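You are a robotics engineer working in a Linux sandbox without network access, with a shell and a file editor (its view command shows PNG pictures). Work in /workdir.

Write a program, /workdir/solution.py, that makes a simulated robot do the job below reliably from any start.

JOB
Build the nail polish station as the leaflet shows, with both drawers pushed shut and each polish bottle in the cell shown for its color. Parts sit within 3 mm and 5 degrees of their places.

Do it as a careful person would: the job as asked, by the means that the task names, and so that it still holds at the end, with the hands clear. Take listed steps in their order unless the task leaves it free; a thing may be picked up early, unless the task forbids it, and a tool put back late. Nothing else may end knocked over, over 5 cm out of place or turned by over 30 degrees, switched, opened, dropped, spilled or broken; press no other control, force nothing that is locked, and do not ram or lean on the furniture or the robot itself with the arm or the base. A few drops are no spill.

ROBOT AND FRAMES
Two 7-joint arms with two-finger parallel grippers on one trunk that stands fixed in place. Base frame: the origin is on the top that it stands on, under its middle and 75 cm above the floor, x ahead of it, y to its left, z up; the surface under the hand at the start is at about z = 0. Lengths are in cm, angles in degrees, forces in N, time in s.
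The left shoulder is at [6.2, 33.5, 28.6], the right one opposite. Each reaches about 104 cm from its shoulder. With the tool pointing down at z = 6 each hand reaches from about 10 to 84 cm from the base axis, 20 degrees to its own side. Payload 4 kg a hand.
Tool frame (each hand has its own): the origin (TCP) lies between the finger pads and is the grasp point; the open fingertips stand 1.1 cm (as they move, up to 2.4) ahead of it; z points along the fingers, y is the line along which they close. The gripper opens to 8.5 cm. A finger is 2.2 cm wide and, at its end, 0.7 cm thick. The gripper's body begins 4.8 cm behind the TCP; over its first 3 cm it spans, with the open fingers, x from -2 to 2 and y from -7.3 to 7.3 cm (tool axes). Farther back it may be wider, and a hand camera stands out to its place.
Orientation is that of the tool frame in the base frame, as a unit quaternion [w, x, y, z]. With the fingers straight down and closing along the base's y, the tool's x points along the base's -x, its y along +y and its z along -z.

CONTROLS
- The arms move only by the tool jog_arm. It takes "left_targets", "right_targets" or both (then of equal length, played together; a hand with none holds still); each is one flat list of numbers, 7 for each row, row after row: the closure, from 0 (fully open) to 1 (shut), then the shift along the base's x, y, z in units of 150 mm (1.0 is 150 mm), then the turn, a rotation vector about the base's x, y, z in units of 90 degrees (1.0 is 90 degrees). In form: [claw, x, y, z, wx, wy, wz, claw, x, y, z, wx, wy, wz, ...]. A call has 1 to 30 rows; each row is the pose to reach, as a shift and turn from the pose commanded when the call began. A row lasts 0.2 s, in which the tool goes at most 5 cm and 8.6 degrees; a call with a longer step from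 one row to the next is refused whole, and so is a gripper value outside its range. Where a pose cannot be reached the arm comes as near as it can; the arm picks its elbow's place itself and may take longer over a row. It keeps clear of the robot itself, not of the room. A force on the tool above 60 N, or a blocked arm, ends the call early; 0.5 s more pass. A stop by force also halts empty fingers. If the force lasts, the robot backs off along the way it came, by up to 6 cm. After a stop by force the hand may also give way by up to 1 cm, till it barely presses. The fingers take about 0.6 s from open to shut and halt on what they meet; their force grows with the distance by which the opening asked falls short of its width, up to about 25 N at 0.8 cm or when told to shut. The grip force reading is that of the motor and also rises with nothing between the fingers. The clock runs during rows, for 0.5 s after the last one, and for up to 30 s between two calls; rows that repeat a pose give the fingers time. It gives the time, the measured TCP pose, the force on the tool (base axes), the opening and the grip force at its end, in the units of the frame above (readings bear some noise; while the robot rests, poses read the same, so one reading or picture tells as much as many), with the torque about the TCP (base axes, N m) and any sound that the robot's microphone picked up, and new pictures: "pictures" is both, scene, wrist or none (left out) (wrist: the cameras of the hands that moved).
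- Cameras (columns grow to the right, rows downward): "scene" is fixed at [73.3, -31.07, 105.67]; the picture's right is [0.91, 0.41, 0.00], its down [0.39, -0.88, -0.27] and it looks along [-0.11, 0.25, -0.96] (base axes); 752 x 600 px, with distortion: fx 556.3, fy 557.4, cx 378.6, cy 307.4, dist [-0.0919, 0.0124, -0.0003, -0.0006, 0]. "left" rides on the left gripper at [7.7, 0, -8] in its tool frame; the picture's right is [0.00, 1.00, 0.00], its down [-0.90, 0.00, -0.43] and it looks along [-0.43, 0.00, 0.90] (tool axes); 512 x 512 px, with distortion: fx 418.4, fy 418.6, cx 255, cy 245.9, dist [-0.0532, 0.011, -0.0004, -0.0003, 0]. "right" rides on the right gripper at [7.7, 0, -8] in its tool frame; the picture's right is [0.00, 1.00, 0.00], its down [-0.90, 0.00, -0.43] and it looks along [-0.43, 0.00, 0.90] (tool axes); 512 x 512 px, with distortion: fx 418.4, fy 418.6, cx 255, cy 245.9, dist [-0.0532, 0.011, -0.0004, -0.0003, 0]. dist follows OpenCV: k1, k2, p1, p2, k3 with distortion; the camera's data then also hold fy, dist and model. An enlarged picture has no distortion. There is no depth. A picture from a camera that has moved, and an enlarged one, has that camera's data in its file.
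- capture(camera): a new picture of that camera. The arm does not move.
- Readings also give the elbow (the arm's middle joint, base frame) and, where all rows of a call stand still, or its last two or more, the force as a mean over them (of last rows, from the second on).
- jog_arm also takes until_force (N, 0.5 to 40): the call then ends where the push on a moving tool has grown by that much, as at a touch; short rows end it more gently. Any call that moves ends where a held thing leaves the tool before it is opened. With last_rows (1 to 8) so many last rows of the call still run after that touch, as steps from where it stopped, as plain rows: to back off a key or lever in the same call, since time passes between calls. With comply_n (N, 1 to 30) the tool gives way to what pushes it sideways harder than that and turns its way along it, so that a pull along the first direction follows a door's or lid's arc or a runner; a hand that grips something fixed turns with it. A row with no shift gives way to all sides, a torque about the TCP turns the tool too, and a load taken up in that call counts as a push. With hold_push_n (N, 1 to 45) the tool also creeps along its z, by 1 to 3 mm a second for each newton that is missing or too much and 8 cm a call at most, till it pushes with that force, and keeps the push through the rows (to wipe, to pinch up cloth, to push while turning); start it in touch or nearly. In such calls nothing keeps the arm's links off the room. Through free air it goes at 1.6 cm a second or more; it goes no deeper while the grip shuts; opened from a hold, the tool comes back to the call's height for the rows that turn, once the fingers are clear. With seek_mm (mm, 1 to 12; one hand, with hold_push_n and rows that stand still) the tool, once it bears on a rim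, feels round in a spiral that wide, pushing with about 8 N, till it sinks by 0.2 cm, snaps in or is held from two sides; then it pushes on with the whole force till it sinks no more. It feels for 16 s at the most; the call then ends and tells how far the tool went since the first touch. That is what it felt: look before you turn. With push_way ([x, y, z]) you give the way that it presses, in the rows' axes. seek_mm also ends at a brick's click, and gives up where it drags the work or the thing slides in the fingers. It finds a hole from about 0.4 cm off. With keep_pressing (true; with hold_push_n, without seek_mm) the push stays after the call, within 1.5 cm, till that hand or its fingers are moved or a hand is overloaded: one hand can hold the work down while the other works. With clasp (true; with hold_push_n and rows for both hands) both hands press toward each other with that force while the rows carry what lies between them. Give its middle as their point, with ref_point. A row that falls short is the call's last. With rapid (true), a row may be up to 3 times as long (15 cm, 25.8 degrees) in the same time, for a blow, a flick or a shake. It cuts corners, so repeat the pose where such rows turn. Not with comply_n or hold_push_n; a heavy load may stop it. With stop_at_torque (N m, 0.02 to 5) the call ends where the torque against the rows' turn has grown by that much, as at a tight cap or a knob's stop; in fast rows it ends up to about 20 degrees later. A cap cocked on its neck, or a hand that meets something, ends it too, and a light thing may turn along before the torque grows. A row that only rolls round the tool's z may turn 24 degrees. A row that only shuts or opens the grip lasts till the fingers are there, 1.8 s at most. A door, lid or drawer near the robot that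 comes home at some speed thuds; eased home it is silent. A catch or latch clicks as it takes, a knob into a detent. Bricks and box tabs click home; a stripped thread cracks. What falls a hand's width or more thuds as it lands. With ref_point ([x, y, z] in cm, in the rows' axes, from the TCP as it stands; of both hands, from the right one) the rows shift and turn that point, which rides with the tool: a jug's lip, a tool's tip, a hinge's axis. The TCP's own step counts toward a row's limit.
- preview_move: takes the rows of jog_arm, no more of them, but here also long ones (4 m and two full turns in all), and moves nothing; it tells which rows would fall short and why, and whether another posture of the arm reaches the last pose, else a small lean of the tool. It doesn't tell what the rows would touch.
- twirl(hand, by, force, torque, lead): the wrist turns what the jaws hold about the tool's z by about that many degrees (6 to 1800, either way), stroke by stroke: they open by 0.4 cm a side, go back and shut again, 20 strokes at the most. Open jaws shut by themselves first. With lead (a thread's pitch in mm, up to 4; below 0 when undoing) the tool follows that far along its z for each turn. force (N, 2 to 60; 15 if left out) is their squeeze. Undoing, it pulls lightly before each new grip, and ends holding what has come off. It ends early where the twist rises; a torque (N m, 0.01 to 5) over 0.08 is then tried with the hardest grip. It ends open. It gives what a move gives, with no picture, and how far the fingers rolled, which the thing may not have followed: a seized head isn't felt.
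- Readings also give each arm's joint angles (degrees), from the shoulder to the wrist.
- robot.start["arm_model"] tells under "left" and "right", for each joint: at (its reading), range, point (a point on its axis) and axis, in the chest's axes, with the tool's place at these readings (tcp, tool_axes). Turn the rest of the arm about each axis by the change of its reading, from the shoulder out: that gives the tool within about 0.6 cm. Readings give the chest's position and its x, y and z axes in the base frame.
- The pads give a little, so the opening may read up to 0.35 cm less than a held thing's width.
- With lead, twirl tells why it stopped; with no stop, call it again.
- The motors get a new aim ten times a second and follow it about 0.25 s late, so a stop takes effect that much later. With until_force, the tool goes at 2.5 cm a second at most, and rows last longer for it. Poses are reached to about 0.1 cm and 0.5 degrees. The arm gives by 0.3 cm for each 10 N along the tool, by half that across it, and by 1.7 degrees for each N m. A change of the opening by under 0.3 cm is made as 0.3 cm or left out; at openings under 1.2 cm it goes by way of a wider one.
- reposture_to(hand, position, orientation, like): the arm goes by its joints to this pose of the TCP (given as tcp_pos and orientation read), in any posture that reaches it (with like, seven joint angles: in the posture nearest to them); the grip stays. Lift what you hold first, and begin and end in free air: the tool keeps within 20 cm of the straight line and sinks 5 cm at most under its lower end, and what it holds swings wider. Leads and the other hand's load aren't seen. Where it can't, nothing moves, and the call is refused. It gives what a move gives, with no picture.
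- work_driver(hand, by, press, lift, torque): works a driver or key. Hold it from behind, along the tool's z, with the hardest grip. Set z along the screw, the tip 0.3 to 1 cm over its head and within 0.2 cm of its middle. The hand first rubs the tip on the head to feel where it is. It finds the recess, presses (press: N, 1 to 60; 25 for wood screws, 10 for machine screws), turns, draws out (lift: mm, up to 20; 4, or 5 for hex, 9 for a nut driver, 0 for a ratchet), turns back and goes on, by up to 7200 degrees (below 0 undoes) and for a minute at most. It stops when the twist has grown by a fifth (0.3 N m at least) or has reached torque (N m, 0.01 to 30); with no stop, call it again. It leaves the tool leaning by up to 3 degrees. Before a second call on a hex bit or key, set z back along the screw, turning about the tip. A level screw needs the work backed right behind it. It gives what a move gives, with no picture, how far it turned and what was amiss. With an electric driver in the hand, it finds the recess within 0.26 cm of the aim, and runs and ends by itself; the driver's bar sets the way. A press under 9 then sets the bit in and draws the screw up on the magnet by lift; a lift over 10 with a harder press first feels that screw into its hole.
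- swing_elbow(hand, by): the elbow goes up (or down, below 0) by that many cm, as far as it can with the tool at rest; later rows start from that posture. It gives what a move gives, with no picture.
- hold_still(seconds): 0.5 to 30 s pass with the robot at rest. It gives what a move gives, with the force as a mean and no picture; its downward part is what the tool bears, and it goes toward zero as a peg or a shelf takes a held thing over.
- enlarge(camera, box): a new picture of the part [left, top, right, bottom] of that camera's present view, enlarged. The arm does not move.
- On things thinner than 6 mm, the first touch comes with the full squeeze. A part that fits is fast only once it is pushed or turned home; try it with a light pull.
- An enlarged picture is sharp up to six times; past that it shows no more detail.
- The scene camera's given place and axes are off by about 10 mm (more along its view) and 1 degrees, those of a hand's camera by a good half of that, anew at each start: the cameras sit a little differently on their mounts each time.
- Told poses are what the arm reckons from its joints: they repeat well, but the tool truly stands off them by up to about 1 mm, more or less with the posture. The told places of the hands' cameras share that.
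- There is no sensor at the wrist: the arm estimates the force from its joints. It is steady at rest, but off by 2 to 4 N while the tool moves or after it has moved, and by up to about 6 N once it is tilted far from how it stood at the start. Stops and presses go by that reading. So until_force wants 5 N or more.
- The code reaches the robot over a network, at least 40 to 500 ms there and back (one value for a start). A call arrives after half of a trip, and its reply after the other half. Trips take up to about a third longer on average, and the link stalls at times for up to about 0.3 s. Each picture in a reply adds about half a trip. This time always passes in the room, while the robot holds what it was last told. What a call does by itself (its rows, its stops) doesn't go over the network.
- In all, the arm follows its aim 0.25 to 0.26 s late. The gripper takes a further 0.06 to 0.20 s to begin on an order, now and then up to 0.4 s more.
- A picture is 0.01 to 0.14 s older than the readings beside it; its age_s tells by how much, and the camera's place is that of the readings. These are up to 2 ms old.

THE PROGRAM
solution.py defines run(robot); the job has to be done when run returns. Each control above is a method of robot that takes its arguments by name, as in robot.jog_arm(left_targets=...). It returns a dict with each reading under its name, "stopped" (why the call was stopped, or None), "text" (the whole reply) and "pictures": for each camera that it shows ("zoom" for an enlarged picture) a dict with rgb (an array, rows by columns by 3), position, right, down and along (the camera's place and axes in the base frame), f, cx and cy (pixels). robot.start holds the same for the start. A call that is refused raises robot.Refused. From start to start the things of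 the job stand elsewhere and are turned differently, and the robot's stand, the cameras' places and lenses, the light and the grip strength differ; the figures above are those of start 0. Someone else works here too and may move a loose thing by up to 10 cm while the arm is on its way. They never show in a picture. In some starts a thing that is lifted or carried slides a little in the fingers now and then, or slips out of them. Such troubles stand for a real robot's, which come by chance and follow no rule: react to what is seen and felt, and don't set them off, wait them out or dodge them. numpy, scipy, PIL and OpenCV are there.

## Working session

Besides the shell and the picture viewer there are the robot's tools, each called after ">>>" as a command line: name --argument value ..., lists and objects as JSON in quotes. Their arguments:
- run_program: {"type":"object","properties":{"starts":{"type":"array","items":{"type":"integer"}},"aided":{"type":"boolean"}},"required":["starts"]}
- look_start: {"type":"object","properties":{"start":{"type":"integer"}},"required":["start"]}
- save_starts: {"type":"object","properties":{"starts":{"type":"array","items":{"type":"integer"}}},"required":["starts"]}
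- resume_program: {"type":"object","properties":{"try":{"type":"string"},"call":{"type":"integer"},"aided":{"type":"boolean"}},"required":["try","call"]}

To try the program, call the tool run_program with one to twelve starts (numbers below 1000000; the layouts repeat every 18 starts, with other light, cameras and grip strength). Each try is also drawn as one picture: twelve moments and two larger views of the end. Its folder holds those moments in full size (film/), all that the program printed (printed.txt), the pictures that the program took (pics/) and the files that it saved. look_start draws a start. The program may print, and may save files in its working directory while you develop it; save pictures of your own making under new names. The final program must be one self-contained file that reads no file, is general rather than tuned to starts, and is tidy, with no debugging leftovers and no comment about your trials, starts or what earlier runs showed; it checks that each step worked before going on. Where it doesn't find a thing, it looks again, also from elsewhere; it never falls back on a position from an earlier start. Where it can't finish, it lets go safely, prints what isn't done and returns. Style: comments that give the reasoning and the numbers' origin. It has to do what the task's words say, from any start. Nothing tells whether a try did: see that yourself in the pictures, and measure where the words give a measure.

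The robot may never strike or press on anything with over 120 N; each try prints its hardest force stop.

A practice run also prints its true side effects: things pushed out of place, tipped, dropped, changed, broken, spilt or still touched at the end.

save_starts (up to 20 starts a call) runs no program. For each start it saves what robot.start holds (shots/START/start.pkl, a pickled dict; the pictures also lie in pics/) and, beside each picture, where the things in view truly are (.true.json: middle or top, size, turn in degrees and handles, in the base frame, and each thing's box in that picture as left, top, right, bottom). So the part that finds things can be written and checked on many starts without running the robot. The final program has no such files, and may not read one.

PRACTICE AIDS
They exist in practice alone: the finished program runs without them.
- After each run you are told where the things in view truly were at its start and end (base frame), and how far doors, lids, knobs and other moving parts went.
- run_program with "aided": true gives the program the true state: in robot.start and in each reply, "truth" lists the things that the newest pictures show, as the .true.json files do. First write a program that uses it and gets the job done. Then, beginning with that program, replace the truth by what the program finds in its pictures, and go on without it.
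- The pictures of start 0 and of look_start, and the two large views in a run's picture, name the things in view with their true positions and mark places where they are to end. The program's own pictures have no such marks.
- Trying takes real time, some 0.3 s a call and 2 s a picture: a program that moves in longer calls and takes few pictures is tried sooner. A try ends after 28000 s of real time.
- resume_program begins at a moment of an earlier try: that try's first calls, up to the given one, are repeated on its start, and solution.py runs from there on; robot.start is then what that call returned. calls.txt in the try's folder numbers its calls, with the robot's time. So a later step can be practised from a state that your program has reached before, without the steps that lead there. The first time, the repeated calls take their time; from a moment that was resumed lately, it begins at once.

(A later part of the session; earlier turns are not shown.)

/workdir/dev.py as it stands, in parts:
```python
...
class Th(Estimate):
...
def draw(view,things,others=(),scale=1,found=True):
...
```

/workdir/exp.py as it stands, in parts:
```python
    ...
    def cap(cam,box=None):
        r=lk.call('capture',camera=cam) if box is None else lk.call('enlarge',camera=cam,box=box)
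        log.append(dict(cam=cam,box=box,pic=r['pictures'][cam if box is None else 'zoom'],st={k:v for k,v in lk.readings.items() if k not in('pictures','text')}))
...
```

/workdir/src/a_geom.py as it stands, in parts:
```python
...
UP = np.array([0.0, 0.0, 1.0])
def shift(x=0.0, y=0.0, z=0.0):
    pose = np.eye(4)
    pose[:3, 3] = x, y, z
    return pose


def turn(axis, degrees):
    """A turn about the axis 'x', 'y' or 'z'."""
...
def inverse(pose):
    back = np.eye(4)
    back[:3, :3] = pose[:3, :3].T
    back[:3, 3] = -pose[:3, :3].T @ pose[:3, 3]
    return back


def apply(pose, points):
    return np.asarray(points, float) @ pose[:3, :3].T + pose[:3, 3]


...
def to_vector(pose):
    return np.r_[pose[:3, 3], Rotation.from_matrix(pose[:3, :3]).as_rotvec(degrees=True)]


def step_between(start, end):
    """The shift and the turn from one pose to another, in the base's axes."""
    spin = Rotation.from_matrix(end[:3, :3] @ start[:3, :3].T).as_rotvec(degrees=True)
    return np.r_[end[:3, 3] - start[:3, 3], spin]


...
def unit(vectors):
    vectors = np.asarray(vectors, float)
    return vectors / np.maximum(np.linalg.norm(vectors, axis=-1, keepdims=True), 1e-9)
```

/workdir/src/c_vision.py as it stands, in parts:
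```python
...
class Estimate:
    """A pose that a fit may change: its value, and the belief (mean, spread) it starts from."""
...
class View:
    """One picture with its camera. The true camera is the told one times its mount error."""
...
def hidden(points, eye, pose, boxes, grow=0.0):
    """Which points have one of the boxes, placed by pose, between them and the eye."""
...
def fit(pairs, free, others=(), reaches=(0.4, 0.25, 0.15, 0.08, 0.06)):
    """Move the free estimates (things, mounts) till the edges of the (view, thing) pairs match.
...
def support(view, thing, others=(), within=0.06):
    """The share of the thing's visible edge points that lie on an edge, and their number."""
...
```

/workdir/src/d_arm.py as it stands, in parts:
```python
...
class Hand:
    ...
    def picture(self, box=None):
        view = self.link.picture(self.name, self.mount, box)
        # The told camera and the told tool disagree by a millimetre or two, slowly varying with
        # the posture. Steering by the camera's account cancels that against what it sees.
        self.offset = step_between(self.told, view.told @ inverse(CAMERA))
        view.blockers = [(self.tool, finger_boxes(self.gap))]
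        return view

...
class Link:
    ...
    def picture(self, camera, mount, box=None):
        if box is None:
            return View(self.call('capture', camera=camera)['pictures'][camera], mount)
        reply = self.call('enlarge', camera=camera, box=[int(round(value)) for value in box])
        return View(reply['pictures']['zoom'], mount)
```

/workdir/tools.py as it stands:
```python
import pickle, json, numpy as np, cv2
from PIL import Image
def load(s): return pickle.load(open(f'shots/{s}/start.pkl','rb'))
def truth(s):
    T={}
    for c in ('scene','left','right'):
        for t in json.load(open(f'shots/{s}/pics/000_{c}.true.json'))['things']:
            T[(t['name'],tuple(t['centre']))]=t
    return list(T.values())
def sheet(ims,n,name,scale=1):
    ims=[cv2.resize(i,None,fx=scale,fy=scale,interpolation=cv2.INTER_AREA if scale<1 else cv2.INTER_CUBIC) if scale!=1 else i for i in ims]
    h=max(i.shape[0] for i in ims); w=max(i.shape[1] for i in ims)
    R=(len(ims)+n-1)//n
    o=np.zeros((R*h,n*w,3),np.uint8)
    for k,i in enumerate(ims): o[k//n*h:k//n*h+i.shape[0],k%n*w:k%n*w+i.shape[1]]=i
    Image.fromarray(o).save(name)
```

View /workdir/v/a.png

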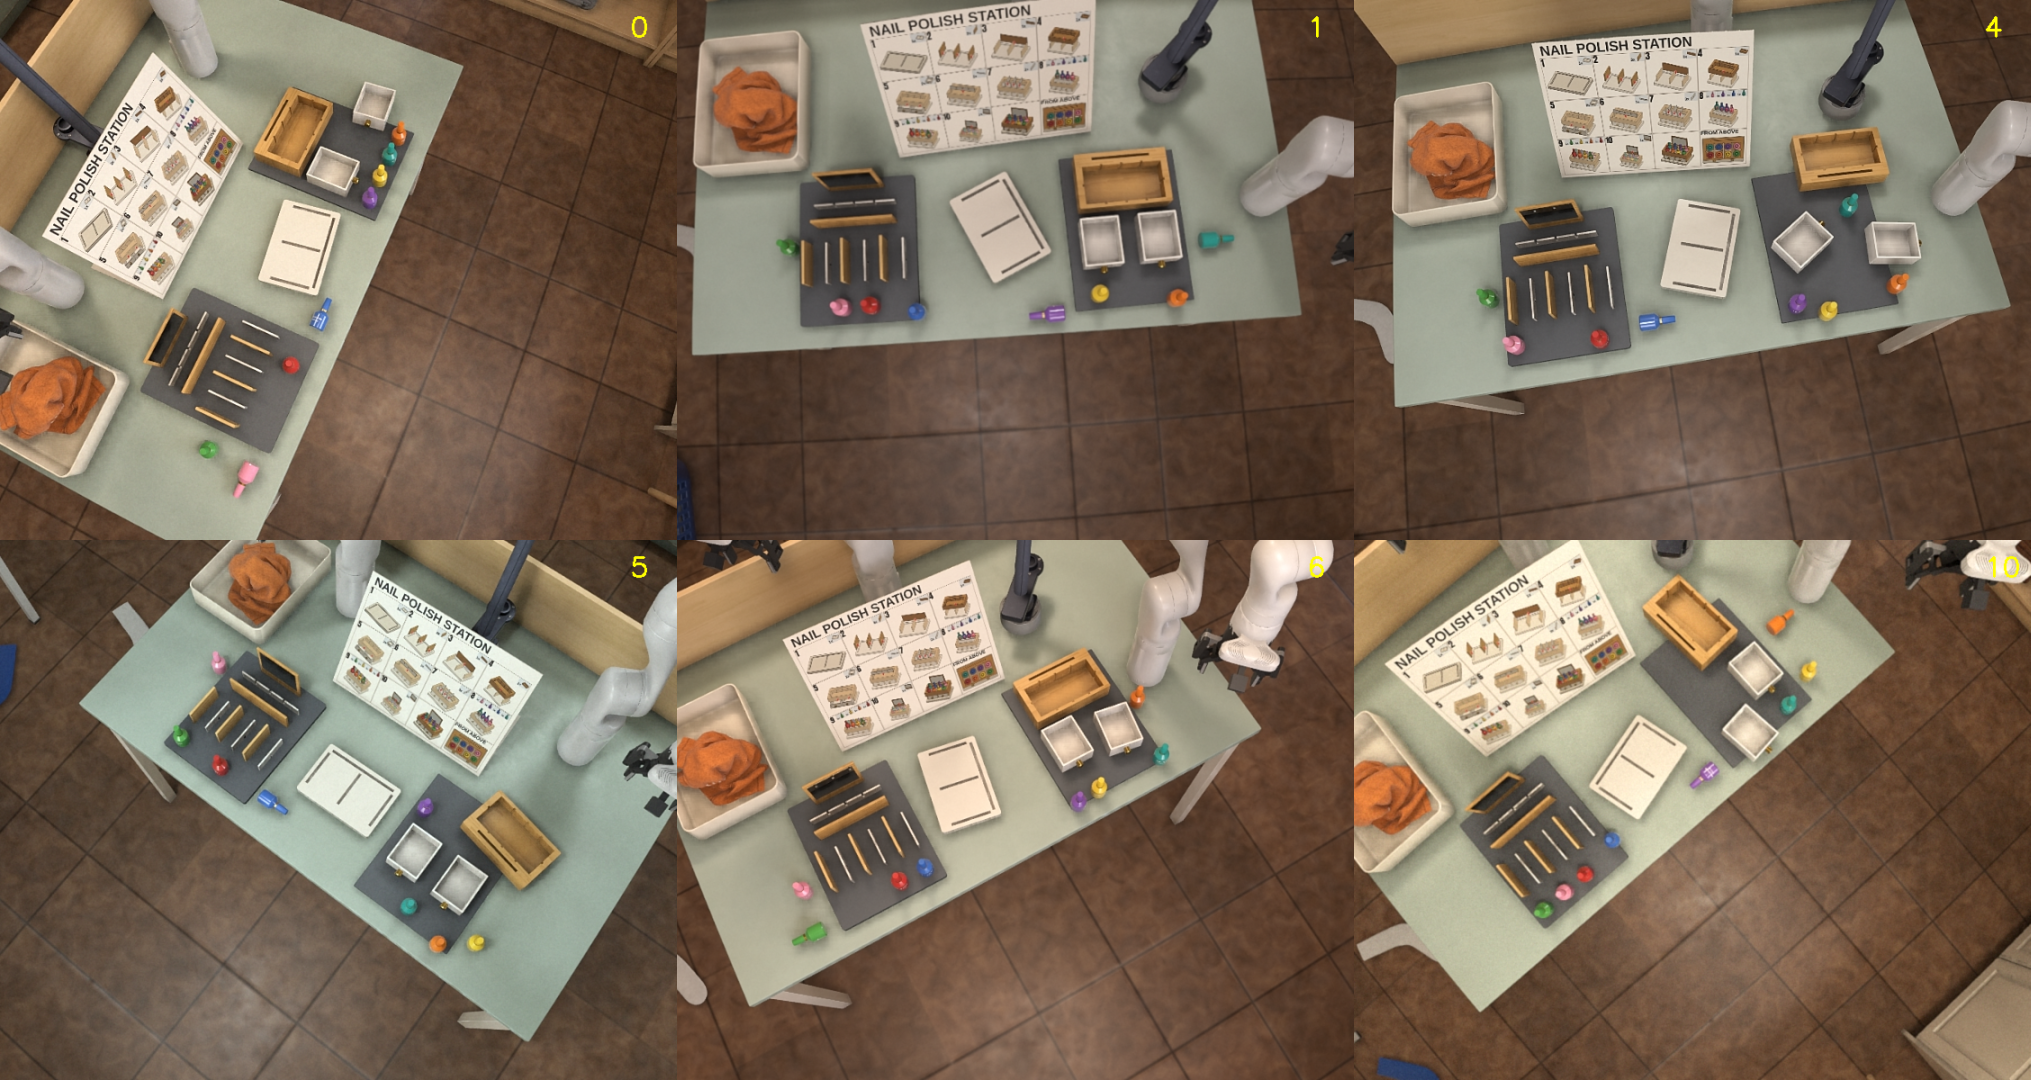

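View /workdir/v/b.png

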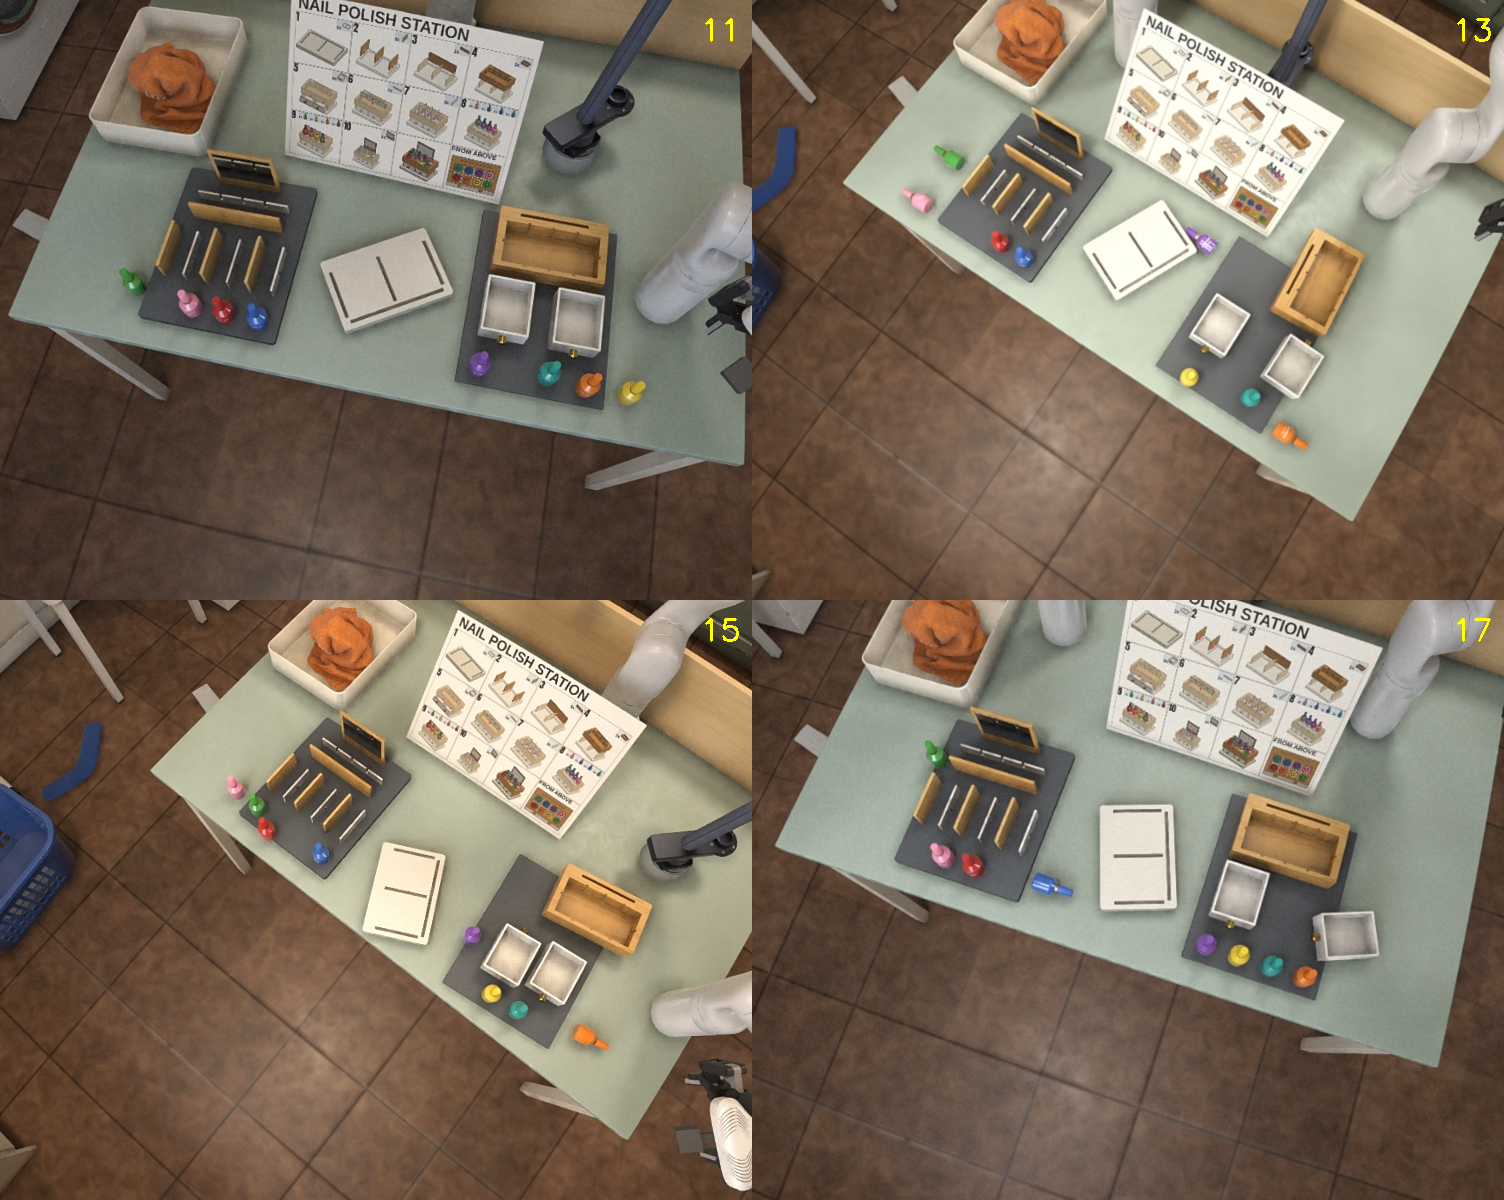

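View /workdir/v/c.png

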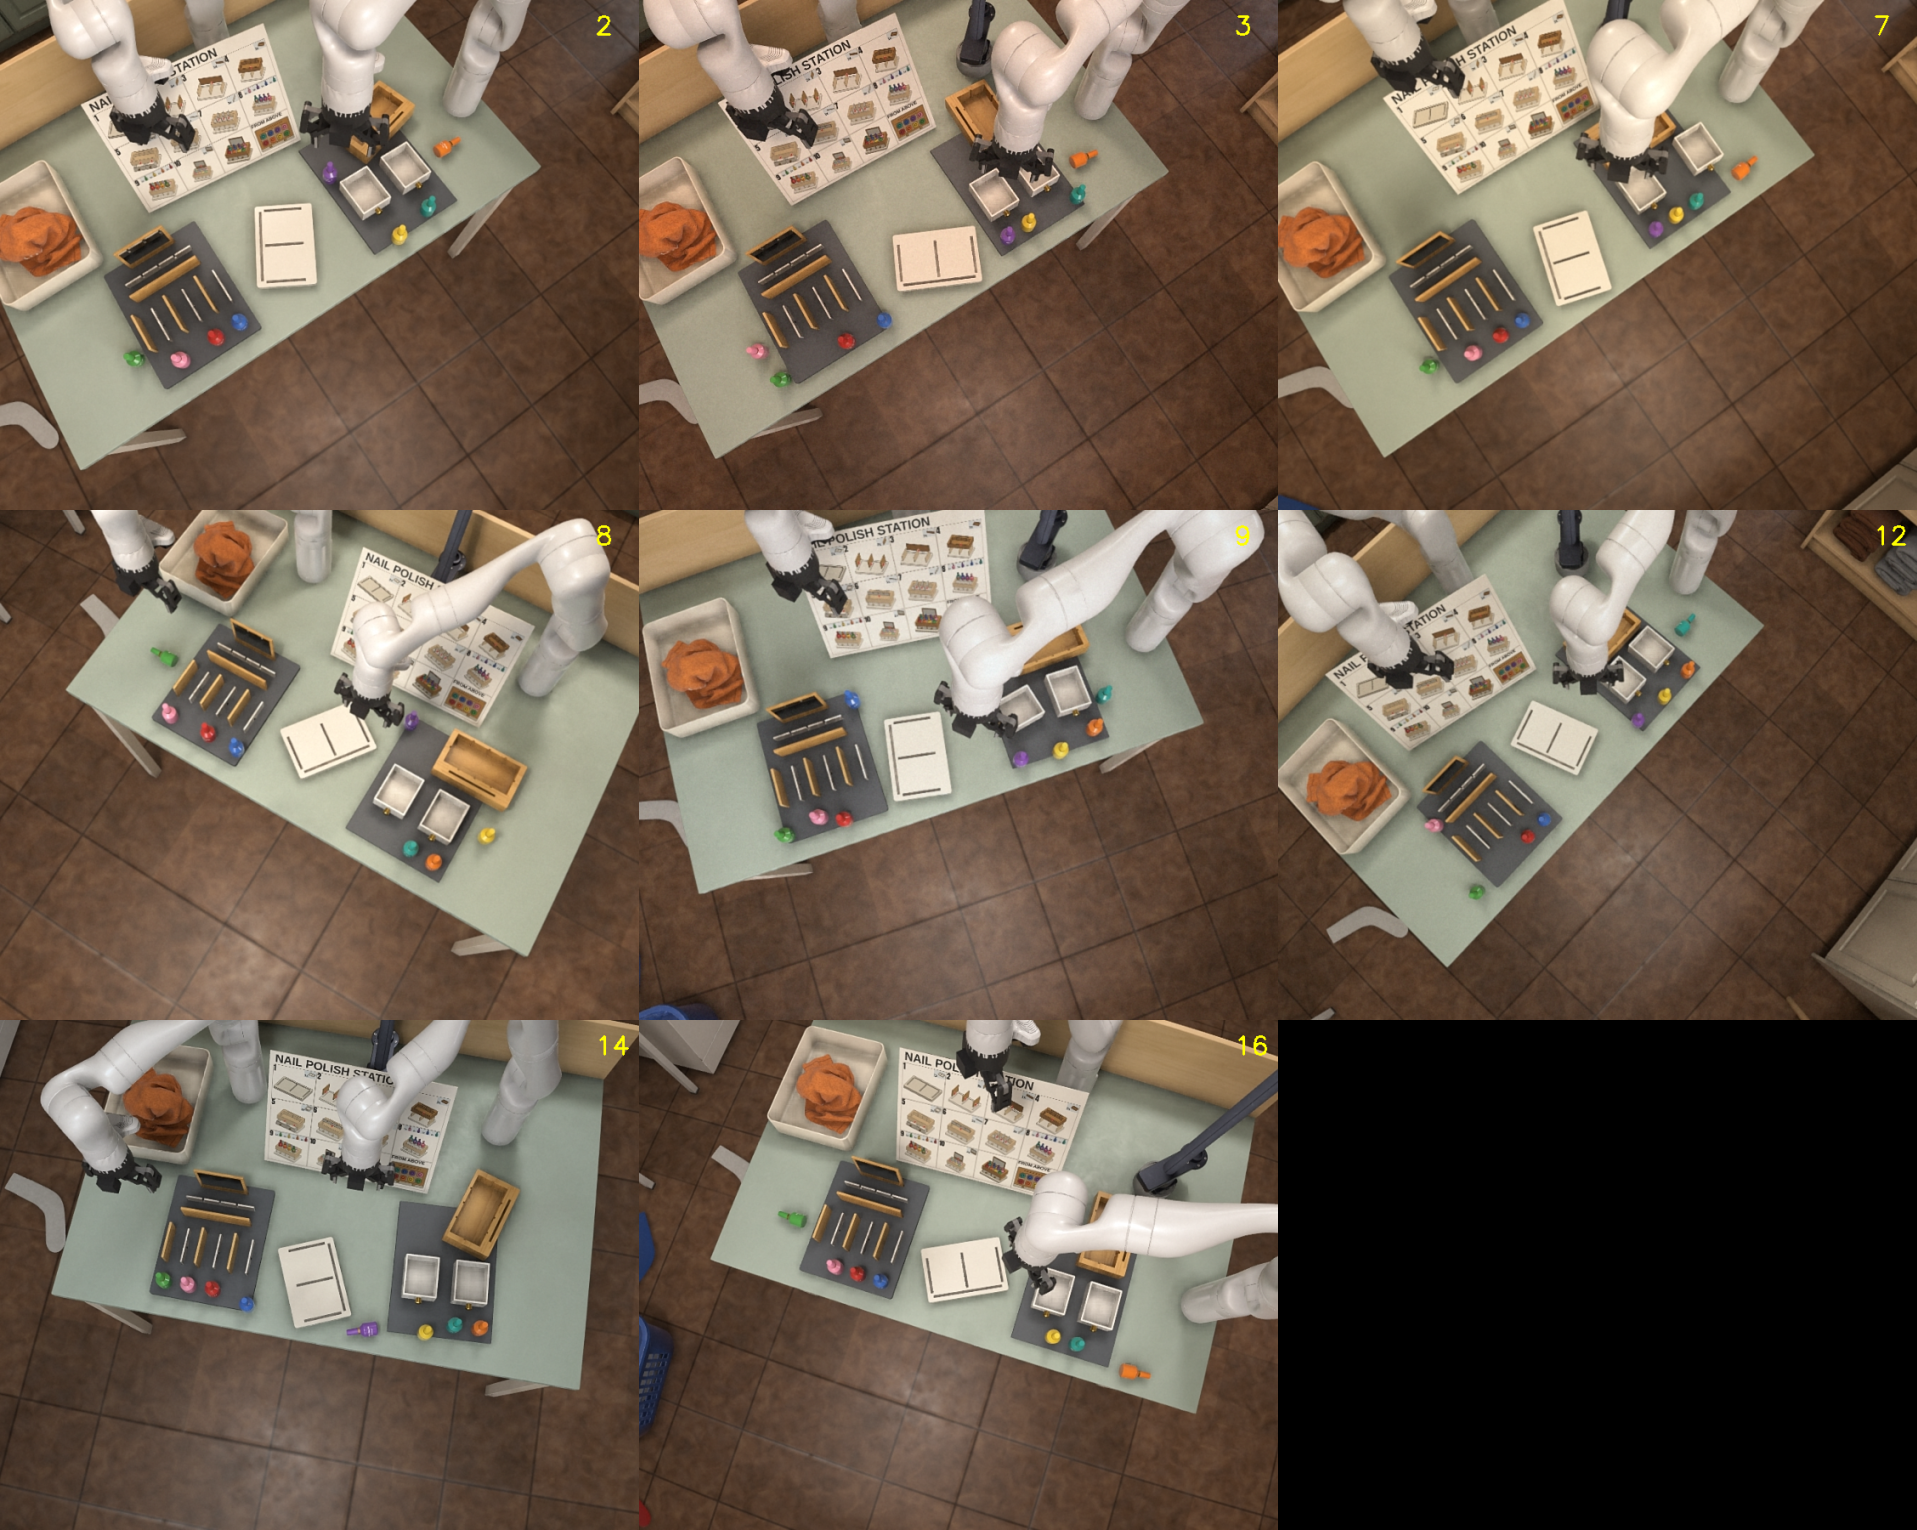

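```bash
cd /workdir; cat > src/b_shapes.py <<'EOF'
# --------------------------------------------------------------------------
# The kit's shapes, measured in close pictures. A part's x runs along its length,
# y to its back and z up, from the middle of its underside.
# --------------------------------------------------------------------------

class Shape:
    """Solid boxes (to hide things and to keep clear of) and the straight edges that show."""

    def __init__(self, boxes, spacing=0.25):
        self.boxes = np.array(boxes, float).reshape(-1, 3, 2).transpose(0, 2, 1)   # low, high corner
        self.spacing = spacing
        self.points, self.along, self.outward = (np.zeros((0, 3)) for _ in range(3))
        self.polarity = np.zeros(0)
        self.names = []  # DEV

    def edge(self, start, end, outward, polarity=0, trim=0.08):
        """polarity 1: the picture is darker on the edge's outward side; 0: either way."""
        start, end = np.array(start, float), np.array(end, float)
        length = np.linalg.norm(end - start)
        count = max(3, int(length / self.spacing))
        share = np.linspace(trim, length - trim, count)[:, None] / length
        self.points = np.r_[self.points, start + share * (end - start)]
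        self.along = np.r_[self.along, np.tile(unit(end - start), (count, 1))]
        self.outward = np.r_[self.outward, np.tile(outward, (count, 1))]
        self.polarity = np.r_[self.polarity, np.full(count, polarity)]
        self.names += [(tuple(start.round(3).tolist()), tuple(end.round(3).tolist()))] * count  # DEV

    def rim(self, xs, ys, z, hole=False, polarity=0, trim=0.1):
        """A level rectangle: the outline of a face, or of a hole in one."""
        for side in (0, 1):
            sign = (2 * side - 1) * (-1 if hole else 1)
            self.edge((xs[0], ys[side], z), (xs[1], ys[side], z), (0, sign, 0), polarity, trim)
            self.edge((xs[side], ys[0], z), (xs[side], ys[1], z), (sign, 0, 0), polarity, trim)

    def uprights(self, xs, ys, zs):
        for (i, x), (j, y) in itertools.product(enumerate(xs), enumerate(ys)):
            self.edge((x, y, zs[0]), (x, y, zs[1]), (2 * i - 1, 2 * j - 1, 0))

    def groove(self, mouth, inward):
        """The outline of a divider's groove, 0.5 wide and 0.3 deep, in the top of a wall."""
        mouth, inward = np.array(mouth), np.array(inward)
        across = 0.25 * np.cross(UP, inward)
        self.edge(mouth + 0.3 * inward - across, mouth + 0.3 * inward + across, -inward, 1)
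        for side in (-across, across):
            self.edge(mouth + side, mouth + side + 0.3 * inward, -unit(side), 1)

    def outline(self, view, to_camera):
        """The points that the shape itself doesn't hide, their normals in the picture, polarity."""
        eye = inverse(to_camera)[:3, 3]
        keep = ~hidden(self.points, eye, np.eye(4), self.boxes, -0.01)
        points = self.points[keep]

        def image_of(vectors):
            return (view.pixels(apply(to_camera, points + 0.01 * vectors[keep]))
                    - view.pixels(apply(to_camera, points)))

        tangent = unit(image_of(self.along))
        normals = np.stack([-tangent[:, 1], tangent[:, 0]], axis=1)
        normals *= np.where(np.sum(normals * image_of(self.outward), axis=1) < 0, -1, 1)[:, None]
        return points, normals, self.polarity[keep]


def around(middle, width):
    return middle - width / 2, middle + width / 2


def joined(pieces):
    """One shape of several (pose, shape) that stand square to each other."""
    whole = Shape([])
    for pose, shape in pieces:
        whole.boxes = np.r_[whole.boxes, np.sort(apply(pose, shape.boxes), axis=1)]
        whole.points = np.r_[whole.points, apply(pose, shape.points)]
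        whole.along = np.r_[whole.along, shape.along @ pose[:3, :3].T]
        whole.outward = np.r_[whole.outward, shape.outward @ pose[:3, :3].T]
        whole.polarity = np.r_[whole.polarity, shape.polarity]
        whole.names += shape.names  # DEV
    return whole


BASE_TOP = 1.8
SHORT_SLOTS = [(x, 0.15) for x in (-8.8, 0.0, 8.8)]
LONG_SLOT_Y = 5.56


def base_shape():
    shape = Shape([[around(0, 20), around(0, 13.7), (0, BASE_TOP)]])
    shape.rim(around(0, 20), around(0, 13.7), BASE_TOP, polarity=1, trim=0.8)     # round corners
    for x, y in SHORT_SLOTS:
        shape.rim(around(x, 0.7), around(y, 9.0), BASE_TOP, hole=True, polarity=1)
    shape.rim(around(0, 17.1), around(LONG_SLOT_Y, 0.7), BASE_TOP, hole=True, polarity=1)
    return shape


TRAY_TOP = 4.0
WELL_FLOOR = 1.0
WELL_X, WELL_Y = (-8.3, 8.3), (-5.0, 3.0)
GROOVES_X = (-4.25, 0.0, 4.25)
GROOVE_Y = -1.0
MIRROR_SLOT_Y = 4.6


def tray_shape():
    xs, ys, zs = around(0, 19.4), around(0, 11.7), (0, TRAY_TOP)
    shape = Shape([[xs, ys, (0, WELL_FLOOR)], [xs, (ys[0], WELL_Y[0]), zs], [xs, (WELL_Y[1], ys[1]), zs],
                   [(xs[0], WELL_X[0]), ys, zs], [(WELL_X[1], xs[1]), ys, zs]])
    shape.rim(xs, ys, TRAY_TOP, trim=0.5)
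    shape.rim(xs, ys, 0.0, trim=0.5)
    shape.rim(WELL_X, WELL_Y, TRAY_TOP, hole=True, polarity=1)
    shape.rim(around(0, 12.1), around(MIRROR_SLOT_Y, 0.55), TRAY_TOP, hole=True, polarity=1)
    for side in (0, 1):
        shape.groove((WELL_X[side], GROOVE_Y, TRAY_TOP), (2 * side - 1, 0, 0))
        for x in GROOVES_X:
            shape.groove((x, WELL_Y[side], TRAY_TOP), (0, 2 * side - 1, 0))
    return shape


def drawer_shape():
    xs, ys, zs, wall = around(0, 8.0), around(0, 10.0), (0, 3.8), 0.4
    inner_x, inner_y = around(0, 8.0 - 2 * wall), around(0, 10.0 - 2 * wall)
    shape = Shape([[xs, ys, (0, wall)], [xs, (ys[0], inner_y[0]), zs], [xs, (inner_y[1], ys[1]), zs],
                   [(xs[0], inner_x[0]), ys, zs], [(inner_x[1], xs[1]), ys, zs],
                   [around(0, 1.4), (-6.4, -5.0), around(1.9, 1.4)]])
    shape.rim(xs, ys, zs[1], polarity=1, trim=0.2)
    shape.rim(inner_x, inner_y, zs[1], hole=True, polarity=1)
    return shape


def plate_shape(length, thickness, height, notches=(), notched_top=True):
    """A flat part on edge. Notches are 0.45 wide and go half way through its height."""
    xs, ys = around(0, length), around(0, thickness)
    shape = Shape([[xs, ys, (0, height)]])
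    notched, whole = (height, 0.0) if notched_top else (0.0, height)
    shape.rim(xs, ys, whole)
    shape.uprights(xs, ys, (0, height))
    ends = [xs[0], *itertools.chain(*(around(x, 0.45) for x in notches)), xs[1]]
    for piece in zip(ends[::2], ends[1::2]):
        shape.rim(piece, ys, notched)
    for x in notches:
        shape.uprights(around(x, 0.45), ys, sorted((height / 2, notched)))
    return shape


SHORT_PANEL = plate_shape(8.9, 0.6, 5.4)
LONG_PANEL = plate_shape(17.0, 0.6, 5.4)
LONG_DIVIDER = plate_shape(17.1, 0.4, 3.0, GROOVES_X)
SHORT_DIVIDER = plate_shape(8.5, 0.4, 3.0, (0.0,), notched_top=False)
MIRROR = plate_shape(12.0, 0.5, 11.0)


def slab_shape(length, width, height):
    shape = Shape([[around(0, length), around(0, width), (0, height)]], spacing=0.5)
    shape.rim(around(0, length), around(0, width), height, polarity=-1, trim=0.8)
    return shape


RACK = slab_shape(25.0, 31.0, 1.2)
MAT = slab_shape(25.0, 33.0, 0.8)

# The rack holds each flat part in a slot of its own: name, shape, pose in the rack.
RACKED = ([('short panel', SHORT_PANEL, shift(x, -2.8, 0.4) @ turn('z', 90)) for x in (6, -2, -10)]
          + [('long panel', LONG_PANEL, shift(0, 5.5, 0.4)), ('long divider', LONG_DIVIDER, shift(0, 9.5, 0.4))]
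          + [('short divider', SHORT_DIVIDER, shift(x, -2.8, 0.4) @ turn('z', 90)) for x in (10, 2, -6)]
          + [('mirror', MIRROR, shift(0, 13.5, 0.4))])


class BottleShape(Shape):
    """A body of revolution. Its outline is that of two convex pieces: the flask and the cap."""

    PROFILES = ([(1.55, 0.0), (1.7, 0.2), (1.7, 3.2), (0.8, 4.05)], [(0.78, 4.05), (0.65, 7.2)])

    def __init__(self):
        super().__init__([[around(0, 3.4), around(0, 2.0), (0, 3.5)], [around(0, 2.0), around(0, 3.4), (0, 3.5)],
                          [around(0, 2.8), around(0, 2.8), (0, 3.5)], [around(0, 1.5), around(0, 1.5), (0, 7.2)]])
        angles = np.radians(np.arange(0, 360, 10))
        self.pieces = [np.array([(r * np.cos(a), r * np.sin(a), z) for r, z in profile for a in angles])
                       for profile in self.PROFILES]

    def hulls(self, view, to_camera):
        """For each piece, the corners of its outline in the bottle's frame and in the picture."""
        found = []
        for piece in self.pieces:
            pixels = view.pixels(apply(to_camera, piece)).astype(np.float32)
            order = cv2.convexHull(pixels, returnPoints=False).ravel()
            found.append((piece[order], pixels[order]))
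        return found

    def outline(self, view, to_camera):
        hulls = self.hulls(view, to_camera)
        points, normals = [], []
        for (corners, pixels), (_, other) in zip(hulls, hulls[::-1]):
            for i in range(len(corners)):
                count = int(np.linalg.norm(corners[i] - corners[i - 1]) / self.spacing) + 1
                dx, dy = unit(pixels[i] - pixels[i - 1])
                for share in (np.arange(count) + 0.5) / count:
                    pixel = pixels[i - 1] + share * (pixels[i] - pixels[i - 1])
                    if cv2.pointPolygonTest(other, (float(pixel[0]), float(pixel[1])), False) < 0:
                        points.append(corners[i - 1] + share * (corners[i] - corners[i - 1]))
                        normals.append((dy, -dx))
        return np.reshape(points, (-1, 3)), np.reshape(normals, (-1, 2)), np.zeros(len(points))


BASE, TRAY, DRAWER, BOTTLE = base_shape(), tray_shape(), drawer_shape(), BottleShape()


EOF
cat > t8.py <<'EOF'
from dev import *
# evaluate the calibration views of runs/006
for s in (0,1,4,5,6,10,11,13,15,17):
    L=pickle.load(open(f'runs/006_start{s}/log.pkl','rb'))
    b=[t for t in truth(s) if t['name']=='station base'][0]
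    if s==0: print(b)
    T=shift(b['centre'][0],b['centre'][1],0)@turn('z',b['yaw_deg'] if 'yaw_deg' in b else b['turn'])
    base=Th(BASE,T,(1,1,.3,.3,.3,2)); M=[Estimate(np.eye(4),[.6]*6) for _ in range(2)]
    V=[View(e['pic'],M[k//4]) for k,e in enumerate(L[7:15])]
    fit([(v,base) for v in V],[base]+M,reaches=(1.5,1,.6,.4,.25,.15,.08,.06))
    print(s,to_vector(inverse(T)@base.pose),[round(support(v,base)[0],2) for v in V])
    print('   ',to_vector(M[0].pose),to_vector(M[1].pose),M[0].doubt)
EOF
python t8.py
```

```text
{'name': 'station base', 'centre': [51.5, -2.4, 0.9], 'size': [20.0, 13.7, 1.8], 'yaw': -82.0, 'tilt': 0, 'foot_top_z': [0.0, 1.8]}Traceback (most recent call last):
  File "/workdir/t8.py", line 7, in <module>
    T=shift(b['centre'][0],b['centre'][1],0)@turn('z',b['yaw_deg'] if 'yaw_deg' in b else b['turn'])
                                                                                          ~^^^^^^^^
KeyError: 'turn'
```

```bash
cd /workdir; sed -i "s/b\['yaw_deg'\] if 'yaw_deg' in b else b\['turn'\]/b['yaw']/" t8.py; python t8.py; python -c "
from tools import *
for t in truth(0): print(t)"
```

```text
{'name': 'station base', 'centre': [51.5, -2.4, 0.9], 'size': [20.0, 13.7, 1.8], 'yaw': -82.0, 'tilt': 0, 'foot_top_z': [0.0, 1.8]}
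0 [-0.025  0.051 -0.056  0.175 -0.061  0.523] [0.55, 0.55, 0.55, 0.59, 1.0, 1.0, 1.0, 0.98]
    [ 0.366  0.683  0.366 -0.525 -0.334 -0.281] [-0.002  0.628  0.74   0.278  0.278 -0.078] [0.081 0.115 0.213 0.094 0.194 0.359]
1 [-0.122  0.034 -0.232  0.103  0.141  0.832] [0.57, 0.6, 0.57, 0.44, 0.99, 0.99, 0.99, 0.99]
    [-0.073 -0.727 -0.475 -0.245  0.456  0.439] [ 0.05  -0.597 -0.764 -0.047  0.625 -0.043] [0.098 0.12  0.216 0.113 0.206 0.366]
4 [ 0.112  0.141 -0.321 -0.086 -0.082  0.372] [1.0, 1.0, 1.0, 1.0, 0.6, 0.5, 0.55, 0.54]
    [-0.211  0.604 -0.967 -0.406  0.342  0.082] [ 0.258 -0.04  -0.233  0.002  0.149 -0.013] [0.083 0.109 0.212 0.072 0.191 0.355]
5 [ 0.045  0.091 -0.401 -0.061  0.07   0.72 ] [0.65, 0.51, 0.45, 0.53, 1.0, 1.0, 1.0, 0.98]
    [ 0.173 -0.45  -1.067  0.642  0.787 -0.547] [-0.614 -0.379 -0.381 -0.02  -0.257  0.146] [0.11  0.114 0.219 0.095 0.217 0.362]
6 [-0.217  0.024  0.107  0.035  0.09  -0.051] [1.0, 1.0, 1.0, 0.98, 0.51, 0.48, 0.48, 0.47]
    [0.403 0.183 0.291 0.019 0.411 0.288] [ 0.503 -0.348  0.117 -0.111  0.191  0.297] [0.075 0.109 0.217 0.072 0.18  0.359]
10 [-0.103  0.076 -0.042  0.062  0.03   0.999] [0.66, 0.98, 1.0, 0.71, 0.24, 0.77, 0.86, 0.76]
    [-0.34  -0.052 -0.208 -0.22   0.224 -0.336] [-0.366 -0.024  0.51  -0.264  1.067 -0.379] [0.08  0.115 0.219 0.097 0.185 0.362]
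11 [ 0.086 -0.026 -0.407 -0.188  0.26  -0.134] [0.73, 0.86, 0.85, 0.86, 0.78, 0.76, 0.86, 0.89]
    [-0.679 -0.103 -0.025 -0.199 -0.226  0.733] [-0.447  0.454  0.288 -0.606  0.196 -0.281] [0.088 0.114 0.218 0.09  0.196 0.368]
13 [-0.08   0.089 -0.089  0.114  0.126 -0.57 ] [1.0, 1.0, 1.0, 1.0, 0.95, 0.98, 0.98, 0.93]
    [-0.763  0.39   0.62  -0.573 -0.095 -0.082] [ 0.181 -0.019 -1.31   0.008 -0.097  0.01 ] [0.075 0.11  0.212 0.072 0.186 0.358]
15 [ 0.122 -0.105 -0.313 -0.014 -0.14  -0.209] [0.97, 1.0, 1.0, 1.0, 0.53, 0.64, 0.8, 0.77]
    [ 0.056  0.05  -0.592 -0.414  0.234 -0.073] [ 0.123  0.197  0.077 -0.114 -1.186 -0.21 ] [0.08  0.114 0.216 0.076 0.183 0.357]
17 [ 0.037 -0.021  0.116  0.049 -0.165  0.035] [0.59, 0.73, 0.98, 0.74, 1.0, 0.94, 1.0, 0.99]
    [-0.172  0.131 -0.496 -0.083  1.183 -0.237] [-0.374  0.393  0.563  0.076  0.314  0.043] [0.092 0.113 0.218 0.088 0.203 0.361]
{'name': 'station base', 'centre': [51.5, -2.4, 0.9], 'size': [20.0, 13.7, 1.8], 'yaw': -82.0, 'tilt': 0, 'foot_top_z': [0.0, 1.8]}
{'name': 'short panel', 'centre': [51.8, -43.0, 3.1], 'size': [0.6, 8.9, 5.4], 'yaw': 90.0, 'tilt': 0, 'foot_top_z': [0.4, 5.8], 'box': [301, 88, 323, 210]}
{'name': 'short panel', 'centre': [51.8, -35.0, 3.1], 'size': [0.6, 8.9, 5.4], 'yaw': 90.0, 'tilt': 0, 'foot_top_z': [0.4, 5.8], 'box': [388, 89, 433, 211]}
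{'name': 'short panel', 'centre': [51.8, -27.0, 3.1], 'size': [0.6, 8.9, 5.4], 'yaw': 90.0, 'tilt': 0, 'foot_top_z': [0.4, 5.8], 'box': [473, 91, 527, 212]}
{'name': 'long panel', 'centre': [43.5, -33.0, 3.1], 'size': [17.0, 0.6, 5.4], 'yaw': 90.0, 'tilt': 0, 'foot_top_z': [0.4, 5.8], 'box': [330, 30, 524, 46]}
{'name': 'bamboo tray', 'centre': [38.2, 23.0, 2.8], 'size': [19.4, 11.7, 4.0], 'yaw': 90.0, 'tilt': 0, 'foot_top_z': [0.8, 4.8]}
{'name': 'small drawer', 'centre': [51.7, 17.0, 2.7], 'size': [8.0, 11.4, 3.8], 'yaw': 90.0, 'tilt': 0, 'foot_top_z': [0.8, 4.6]}
{'name': 'small drawer', 'centre': [53.0, 36.7, 2.6], 'size': [8.0, 11.4, 3.8], 'yaw': 6.0, 'tilt': 7, 'foot_top_z': [0.0, 5.2]}
{'name': 'long divider', 'centre': [39.5, -33.0, 1.9], 'size': [17.1, 0.4, 3.0], 'yaw': 90.0, 'tilt': 0, 'foot_top_z': [0.4, 3.4], 'box': [334, -26, 522, -13]}
{'name': 'short divider', 'centre': [51.8, -39.0, 1.9], 'size': [0.4, 8.5, 3.0], 'yaw': 90.0, 'tilt': 0, 'foot_top_z': [0.4, 3.4], 'box': [346, 91, 368, 198]}
{'name': 'short divider', 'centre': [51.8, -31.0, 1.9], 'size': [0.4, 8.5, 3.0], 'yaw': 90.0, 'tilt': 0, 'foot_top_z': [0.4, 3.4], 'box': [433, 92, 470, 200]}
{'name': 'short divider', 'centre': [51.8, -23.0, 1.9], 'size': [0.4, 8.5, 3.0], 'yaw': 90.0, 'tilt': 0, 'foot_top_z': [0.4, 3.4], 'box': [518, 164, 526, 197]}
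{'name': 'polish bottle', 'centre': [61.1, -27.3, 4.8], 'size': [3.4, 3.4, 7.2], 'yaw': -125.0, 'tilt': 0, 'foot_top_z': [1.2, 8.4], 'box': [447, 227, 511, 286]}
{'name': 'polish bottle', 'centre': [61.5, 32.0, 4.4], 'size': [3.4, 3.4, 7.2], 'yaw': 90.0, 'tilt': 0, 'foot_top_z': [0.8, 8.0]}
{'name': 'polish bottle', 'centre': [61.5, 20.0, 4.4], 'size': [3.4, 3.4, 7.2], 'yaw': 90.0, 'tilt': 0, 'foot_top_z': [0.8, 8.0]}
{'name': 'polish bottle', 'centre': [52.8, -49.7, 3.6], 'size': [3.4, 3.4, 7.2], 'yaw': -80.0, 'tilt': 0, 'foot_top_z': [0.0, 7.2], 'box': [208, 133, 249, 182]}
```

```bash
cd /workdir; cat > t8.py <<'EOF'
from dev import *
ims=[]
for s in (0,6):
    L=pickle.load(open(f'runs/006_start{s}/log.pkl','rb'))
    b=[t for t in truth(s) if t['name']=='station base'][0]
    T=shift(b['centre'][0],b['centre'][1],0)@turn('z',b['yaw'])
    base=Th(BASE,T,(1,1,.3,.3,.3,2)); M=[Estimate(np.eye(4),[.6]*6) for _ in range(2)]
    V=[View(e['pic'],M[k//4]) for k,e in enumerate(L[7:15])]
    fit([(v,base) for v in V],[base]+M,reaches=(1.5,1,.6,.4,.25,.15,.08,.06))
    ims+=[draw(v,[base]) for v in (V[:3] if s==0 else V[4:7])]
sheet(ims,3,'v/a.png')
EOF
python t8.py
```

```text
(no output)
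```

View /workdir/v/a.png

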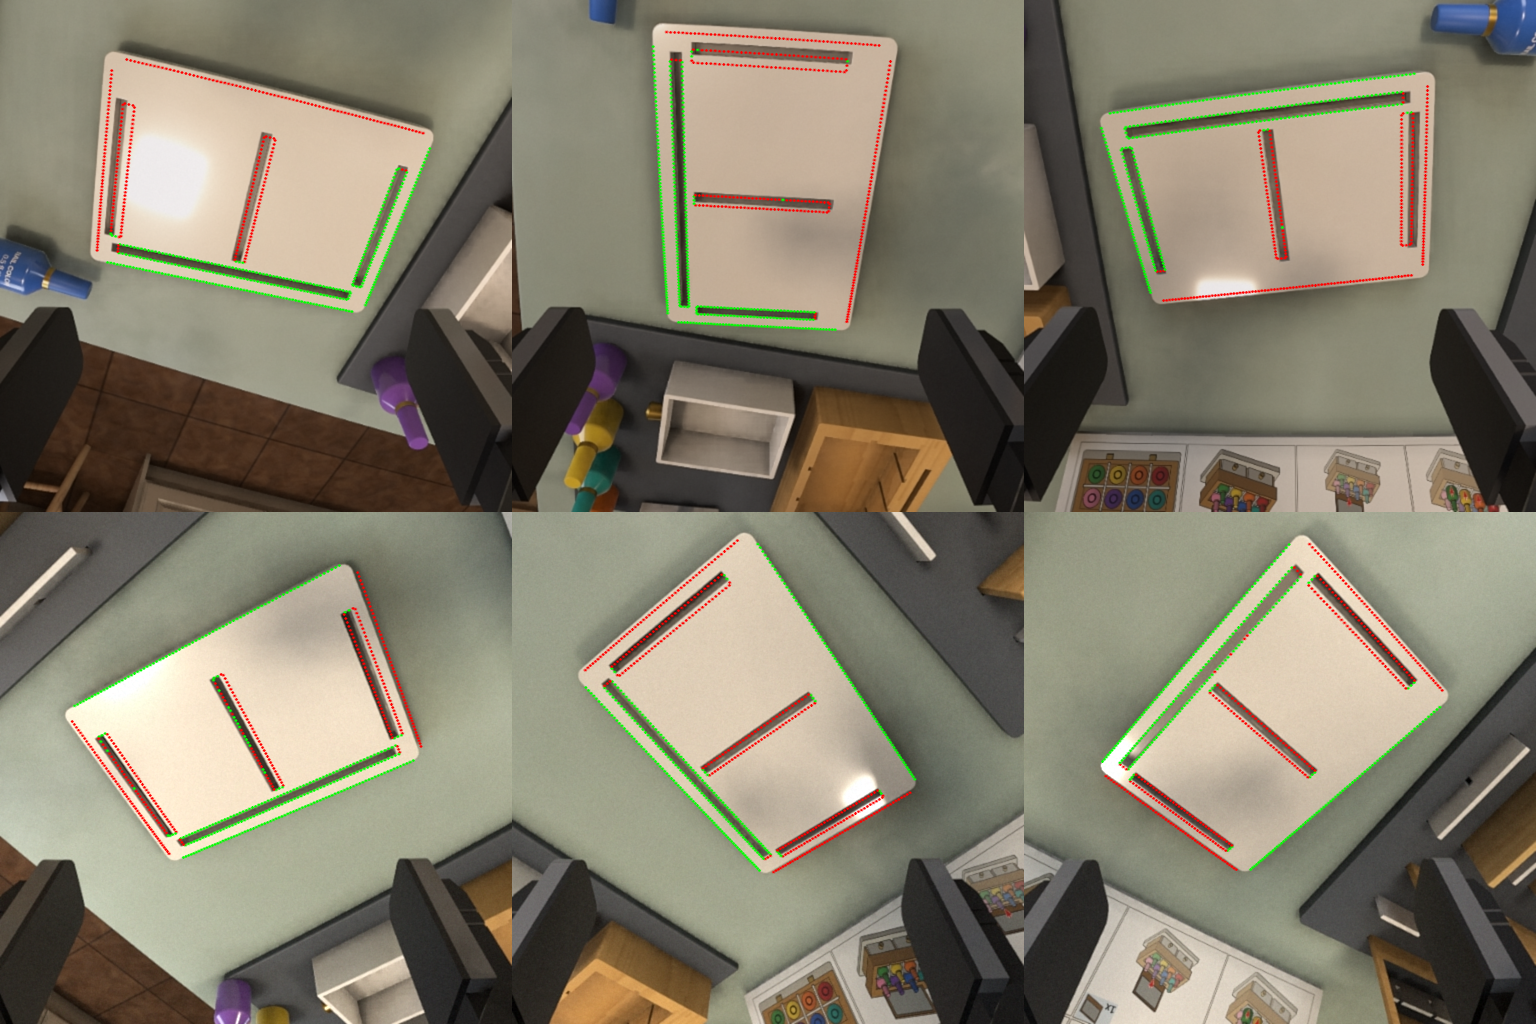

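```bash
cd /workdir; cat > t8.py <<'EOF'
from dev import *
for s in (0,1,4,5,6,10,11,13,15,17):
    L=pickle.load(open(f'runs/006_start{s}/log.pkl','rb'))
    b=[t for t in truth(s) if t['name']=='station base'][0]
    T=shift(b['centre'][0],b['centre'][1],0)@turn('z',b['yaw'])
    for k in (0,1):
        base=Th(BASE,T,(1,1,.1,.3,.3,2)); M=Estimate(np.eye(4),[.6]*6)
        V=[View(e['pic'],M) for e in L[7+4*k:11+4*k]]
        fit([(v,base) for v in V],[base,M],reaches=(1.5,1,.6,.4,.25,.15,.08,.06))
        print(s,k,step_between(T,base.pose).round(2),[round(support(v,base)[0],2) for v in V],to_vector(M.pose).round(2))
EOF
python t8.py
```

```text
0 0 [-0.05 -0.21  0.01 -0.05 -0.13  0.47] [1.0, 1.0, 1.0, 1.0] [ 0.38  0.61  0.93 -0.6  -0.37 -0.22]
0 1 [ 0.04  0.03 -0.01  0.02 -0.11  0.37] [1.0, 1.0, 1.0, 0.98] [0.03 0.66 0.7  0.29 0.19 0.05]
1 0 [-0.15  0.04 -0.02 -0.05  0.01  0.87] [0.95, 0.94, 1.0, 0.93] [-0.   -0.44 -1.07  0.04  0.37  0.27]
1 1 [-0.07 -0.11 -0.03  0.03  0.12  0.65] [1.0, 0.99, 0.99, 0.99] [ 0.11 -0.51 -0.94 -0.04  0.5   0.11]
4 0 [ 0.05  0.18 -0.04 -0.05 -0.12  0.54] [1.0, 1.0, 1.0, 1.0] [-0.23  0.72 -1.22 -0.42  0.4  -0.07]
4 1 [-0.04  0.07 -0.01 -0.05 -0.05  0.37] [1.0, 1.0, 1.0, 0.99] [ 0.2  -0.04 -0.21 -0.22  0.25  0.02]
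5 0 [ 0.06  0.07 -0.02 -0.05  0.09 -0.26] [1.0, 1.0, 1.0, 1.0] [ 0.13 -0.52 -1.35  0.23  0.79  0.57]
5 1 [-0.09  0.03 -0.01 -0.07  0.03  0.81] [1.0, 1.0, 1.0, 0.97] [-0.62 -0.24 -0.73 -0.07 -0.23  0.05]
6 0 [-0.2  -0.1  -0.   -0.07  0.08  0.07] [1.0, 1.0, 1.0, 0.98] [0.36 0.15 0.38 0.04 0.5  0.2 ]
6 1 [-0.03 -0.    0.01 -0.08  0.06  0.28] [0.97, 0.99, 1.0, 0.92] [ 0.34 -0.41  0.22 -0.14  0.57  0.06]
10 0 [ 0.1  -0.14  0.02  0.   -0.04  0.51] [1.0, 0.99, 1.0, 1.0] [-0.22  0.15 -0.31  0.15 -0.04  0.08]
10 1 [-0.03 -0.1   0.01 -0.09  0.11  0.15] [0.97, 1.0, 0.98, 0.95] [0.02 0.15 0.45 0.02 0.18 0.18]
11 0 [ 0.07 -0.1  -0.01 -0.05  0.15  0.6 ] [0.98, 1.0, 1.0, 1.0] [-0.61  0.3  -0.34  0.22 -0.27  0.05]
11 1 [ 0.06  0.02 -0.02 -0.12  0.1  -0.52] [0.99, 0.99, 1.0, 0.96] [-0.31  0.74 -0.12 -0.38 -0.09 -0.05]
13 0 [-0.03  0.13  0.01  0.1   0.05 -0.7 ] [1.0, 1.0, 1.0, 1.0] [-0.77  0.39  0.53 -0.64 -0.11  0.04]
13 1 [-0.04  0.1  -0.04  0.18  0.13 -0.36] [0.9, 1.0, 0.99, 0.94] [ 0.18  0.02 -1.35  0.03 -0.08 -0.21]
15 0 [ 0.15  0.07 -0.03  0.08 -0.09 -0.37] [0.97, 1.0, 1.0, 1.0] [ 0.08  0.16 -0.84 -0.42  0.17  0.08]
15 1 [ 0.08  0.13  0.01  0.05 -0.03 -0.26] [0.98, 0.93, 1.0, 0.98] [-0.4   0.03 -0.24 -0.66 -0.25  0.08]
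17 0 [-0.02 -0.06 -0.    0.02 -0.13 -0.62] [0.98, 1.0, 0.93, 1.0] [-0.33 -0.04 -0.28 -0.33  1.43  0.51]
17 1 [ 0.05  0.01  0.02  0.12 -0.15 -0.12] [1.0, 0.95, 1.0, 0.98] [-0.37  0.38  0.65  0.13  0.29  0.2 ]
```

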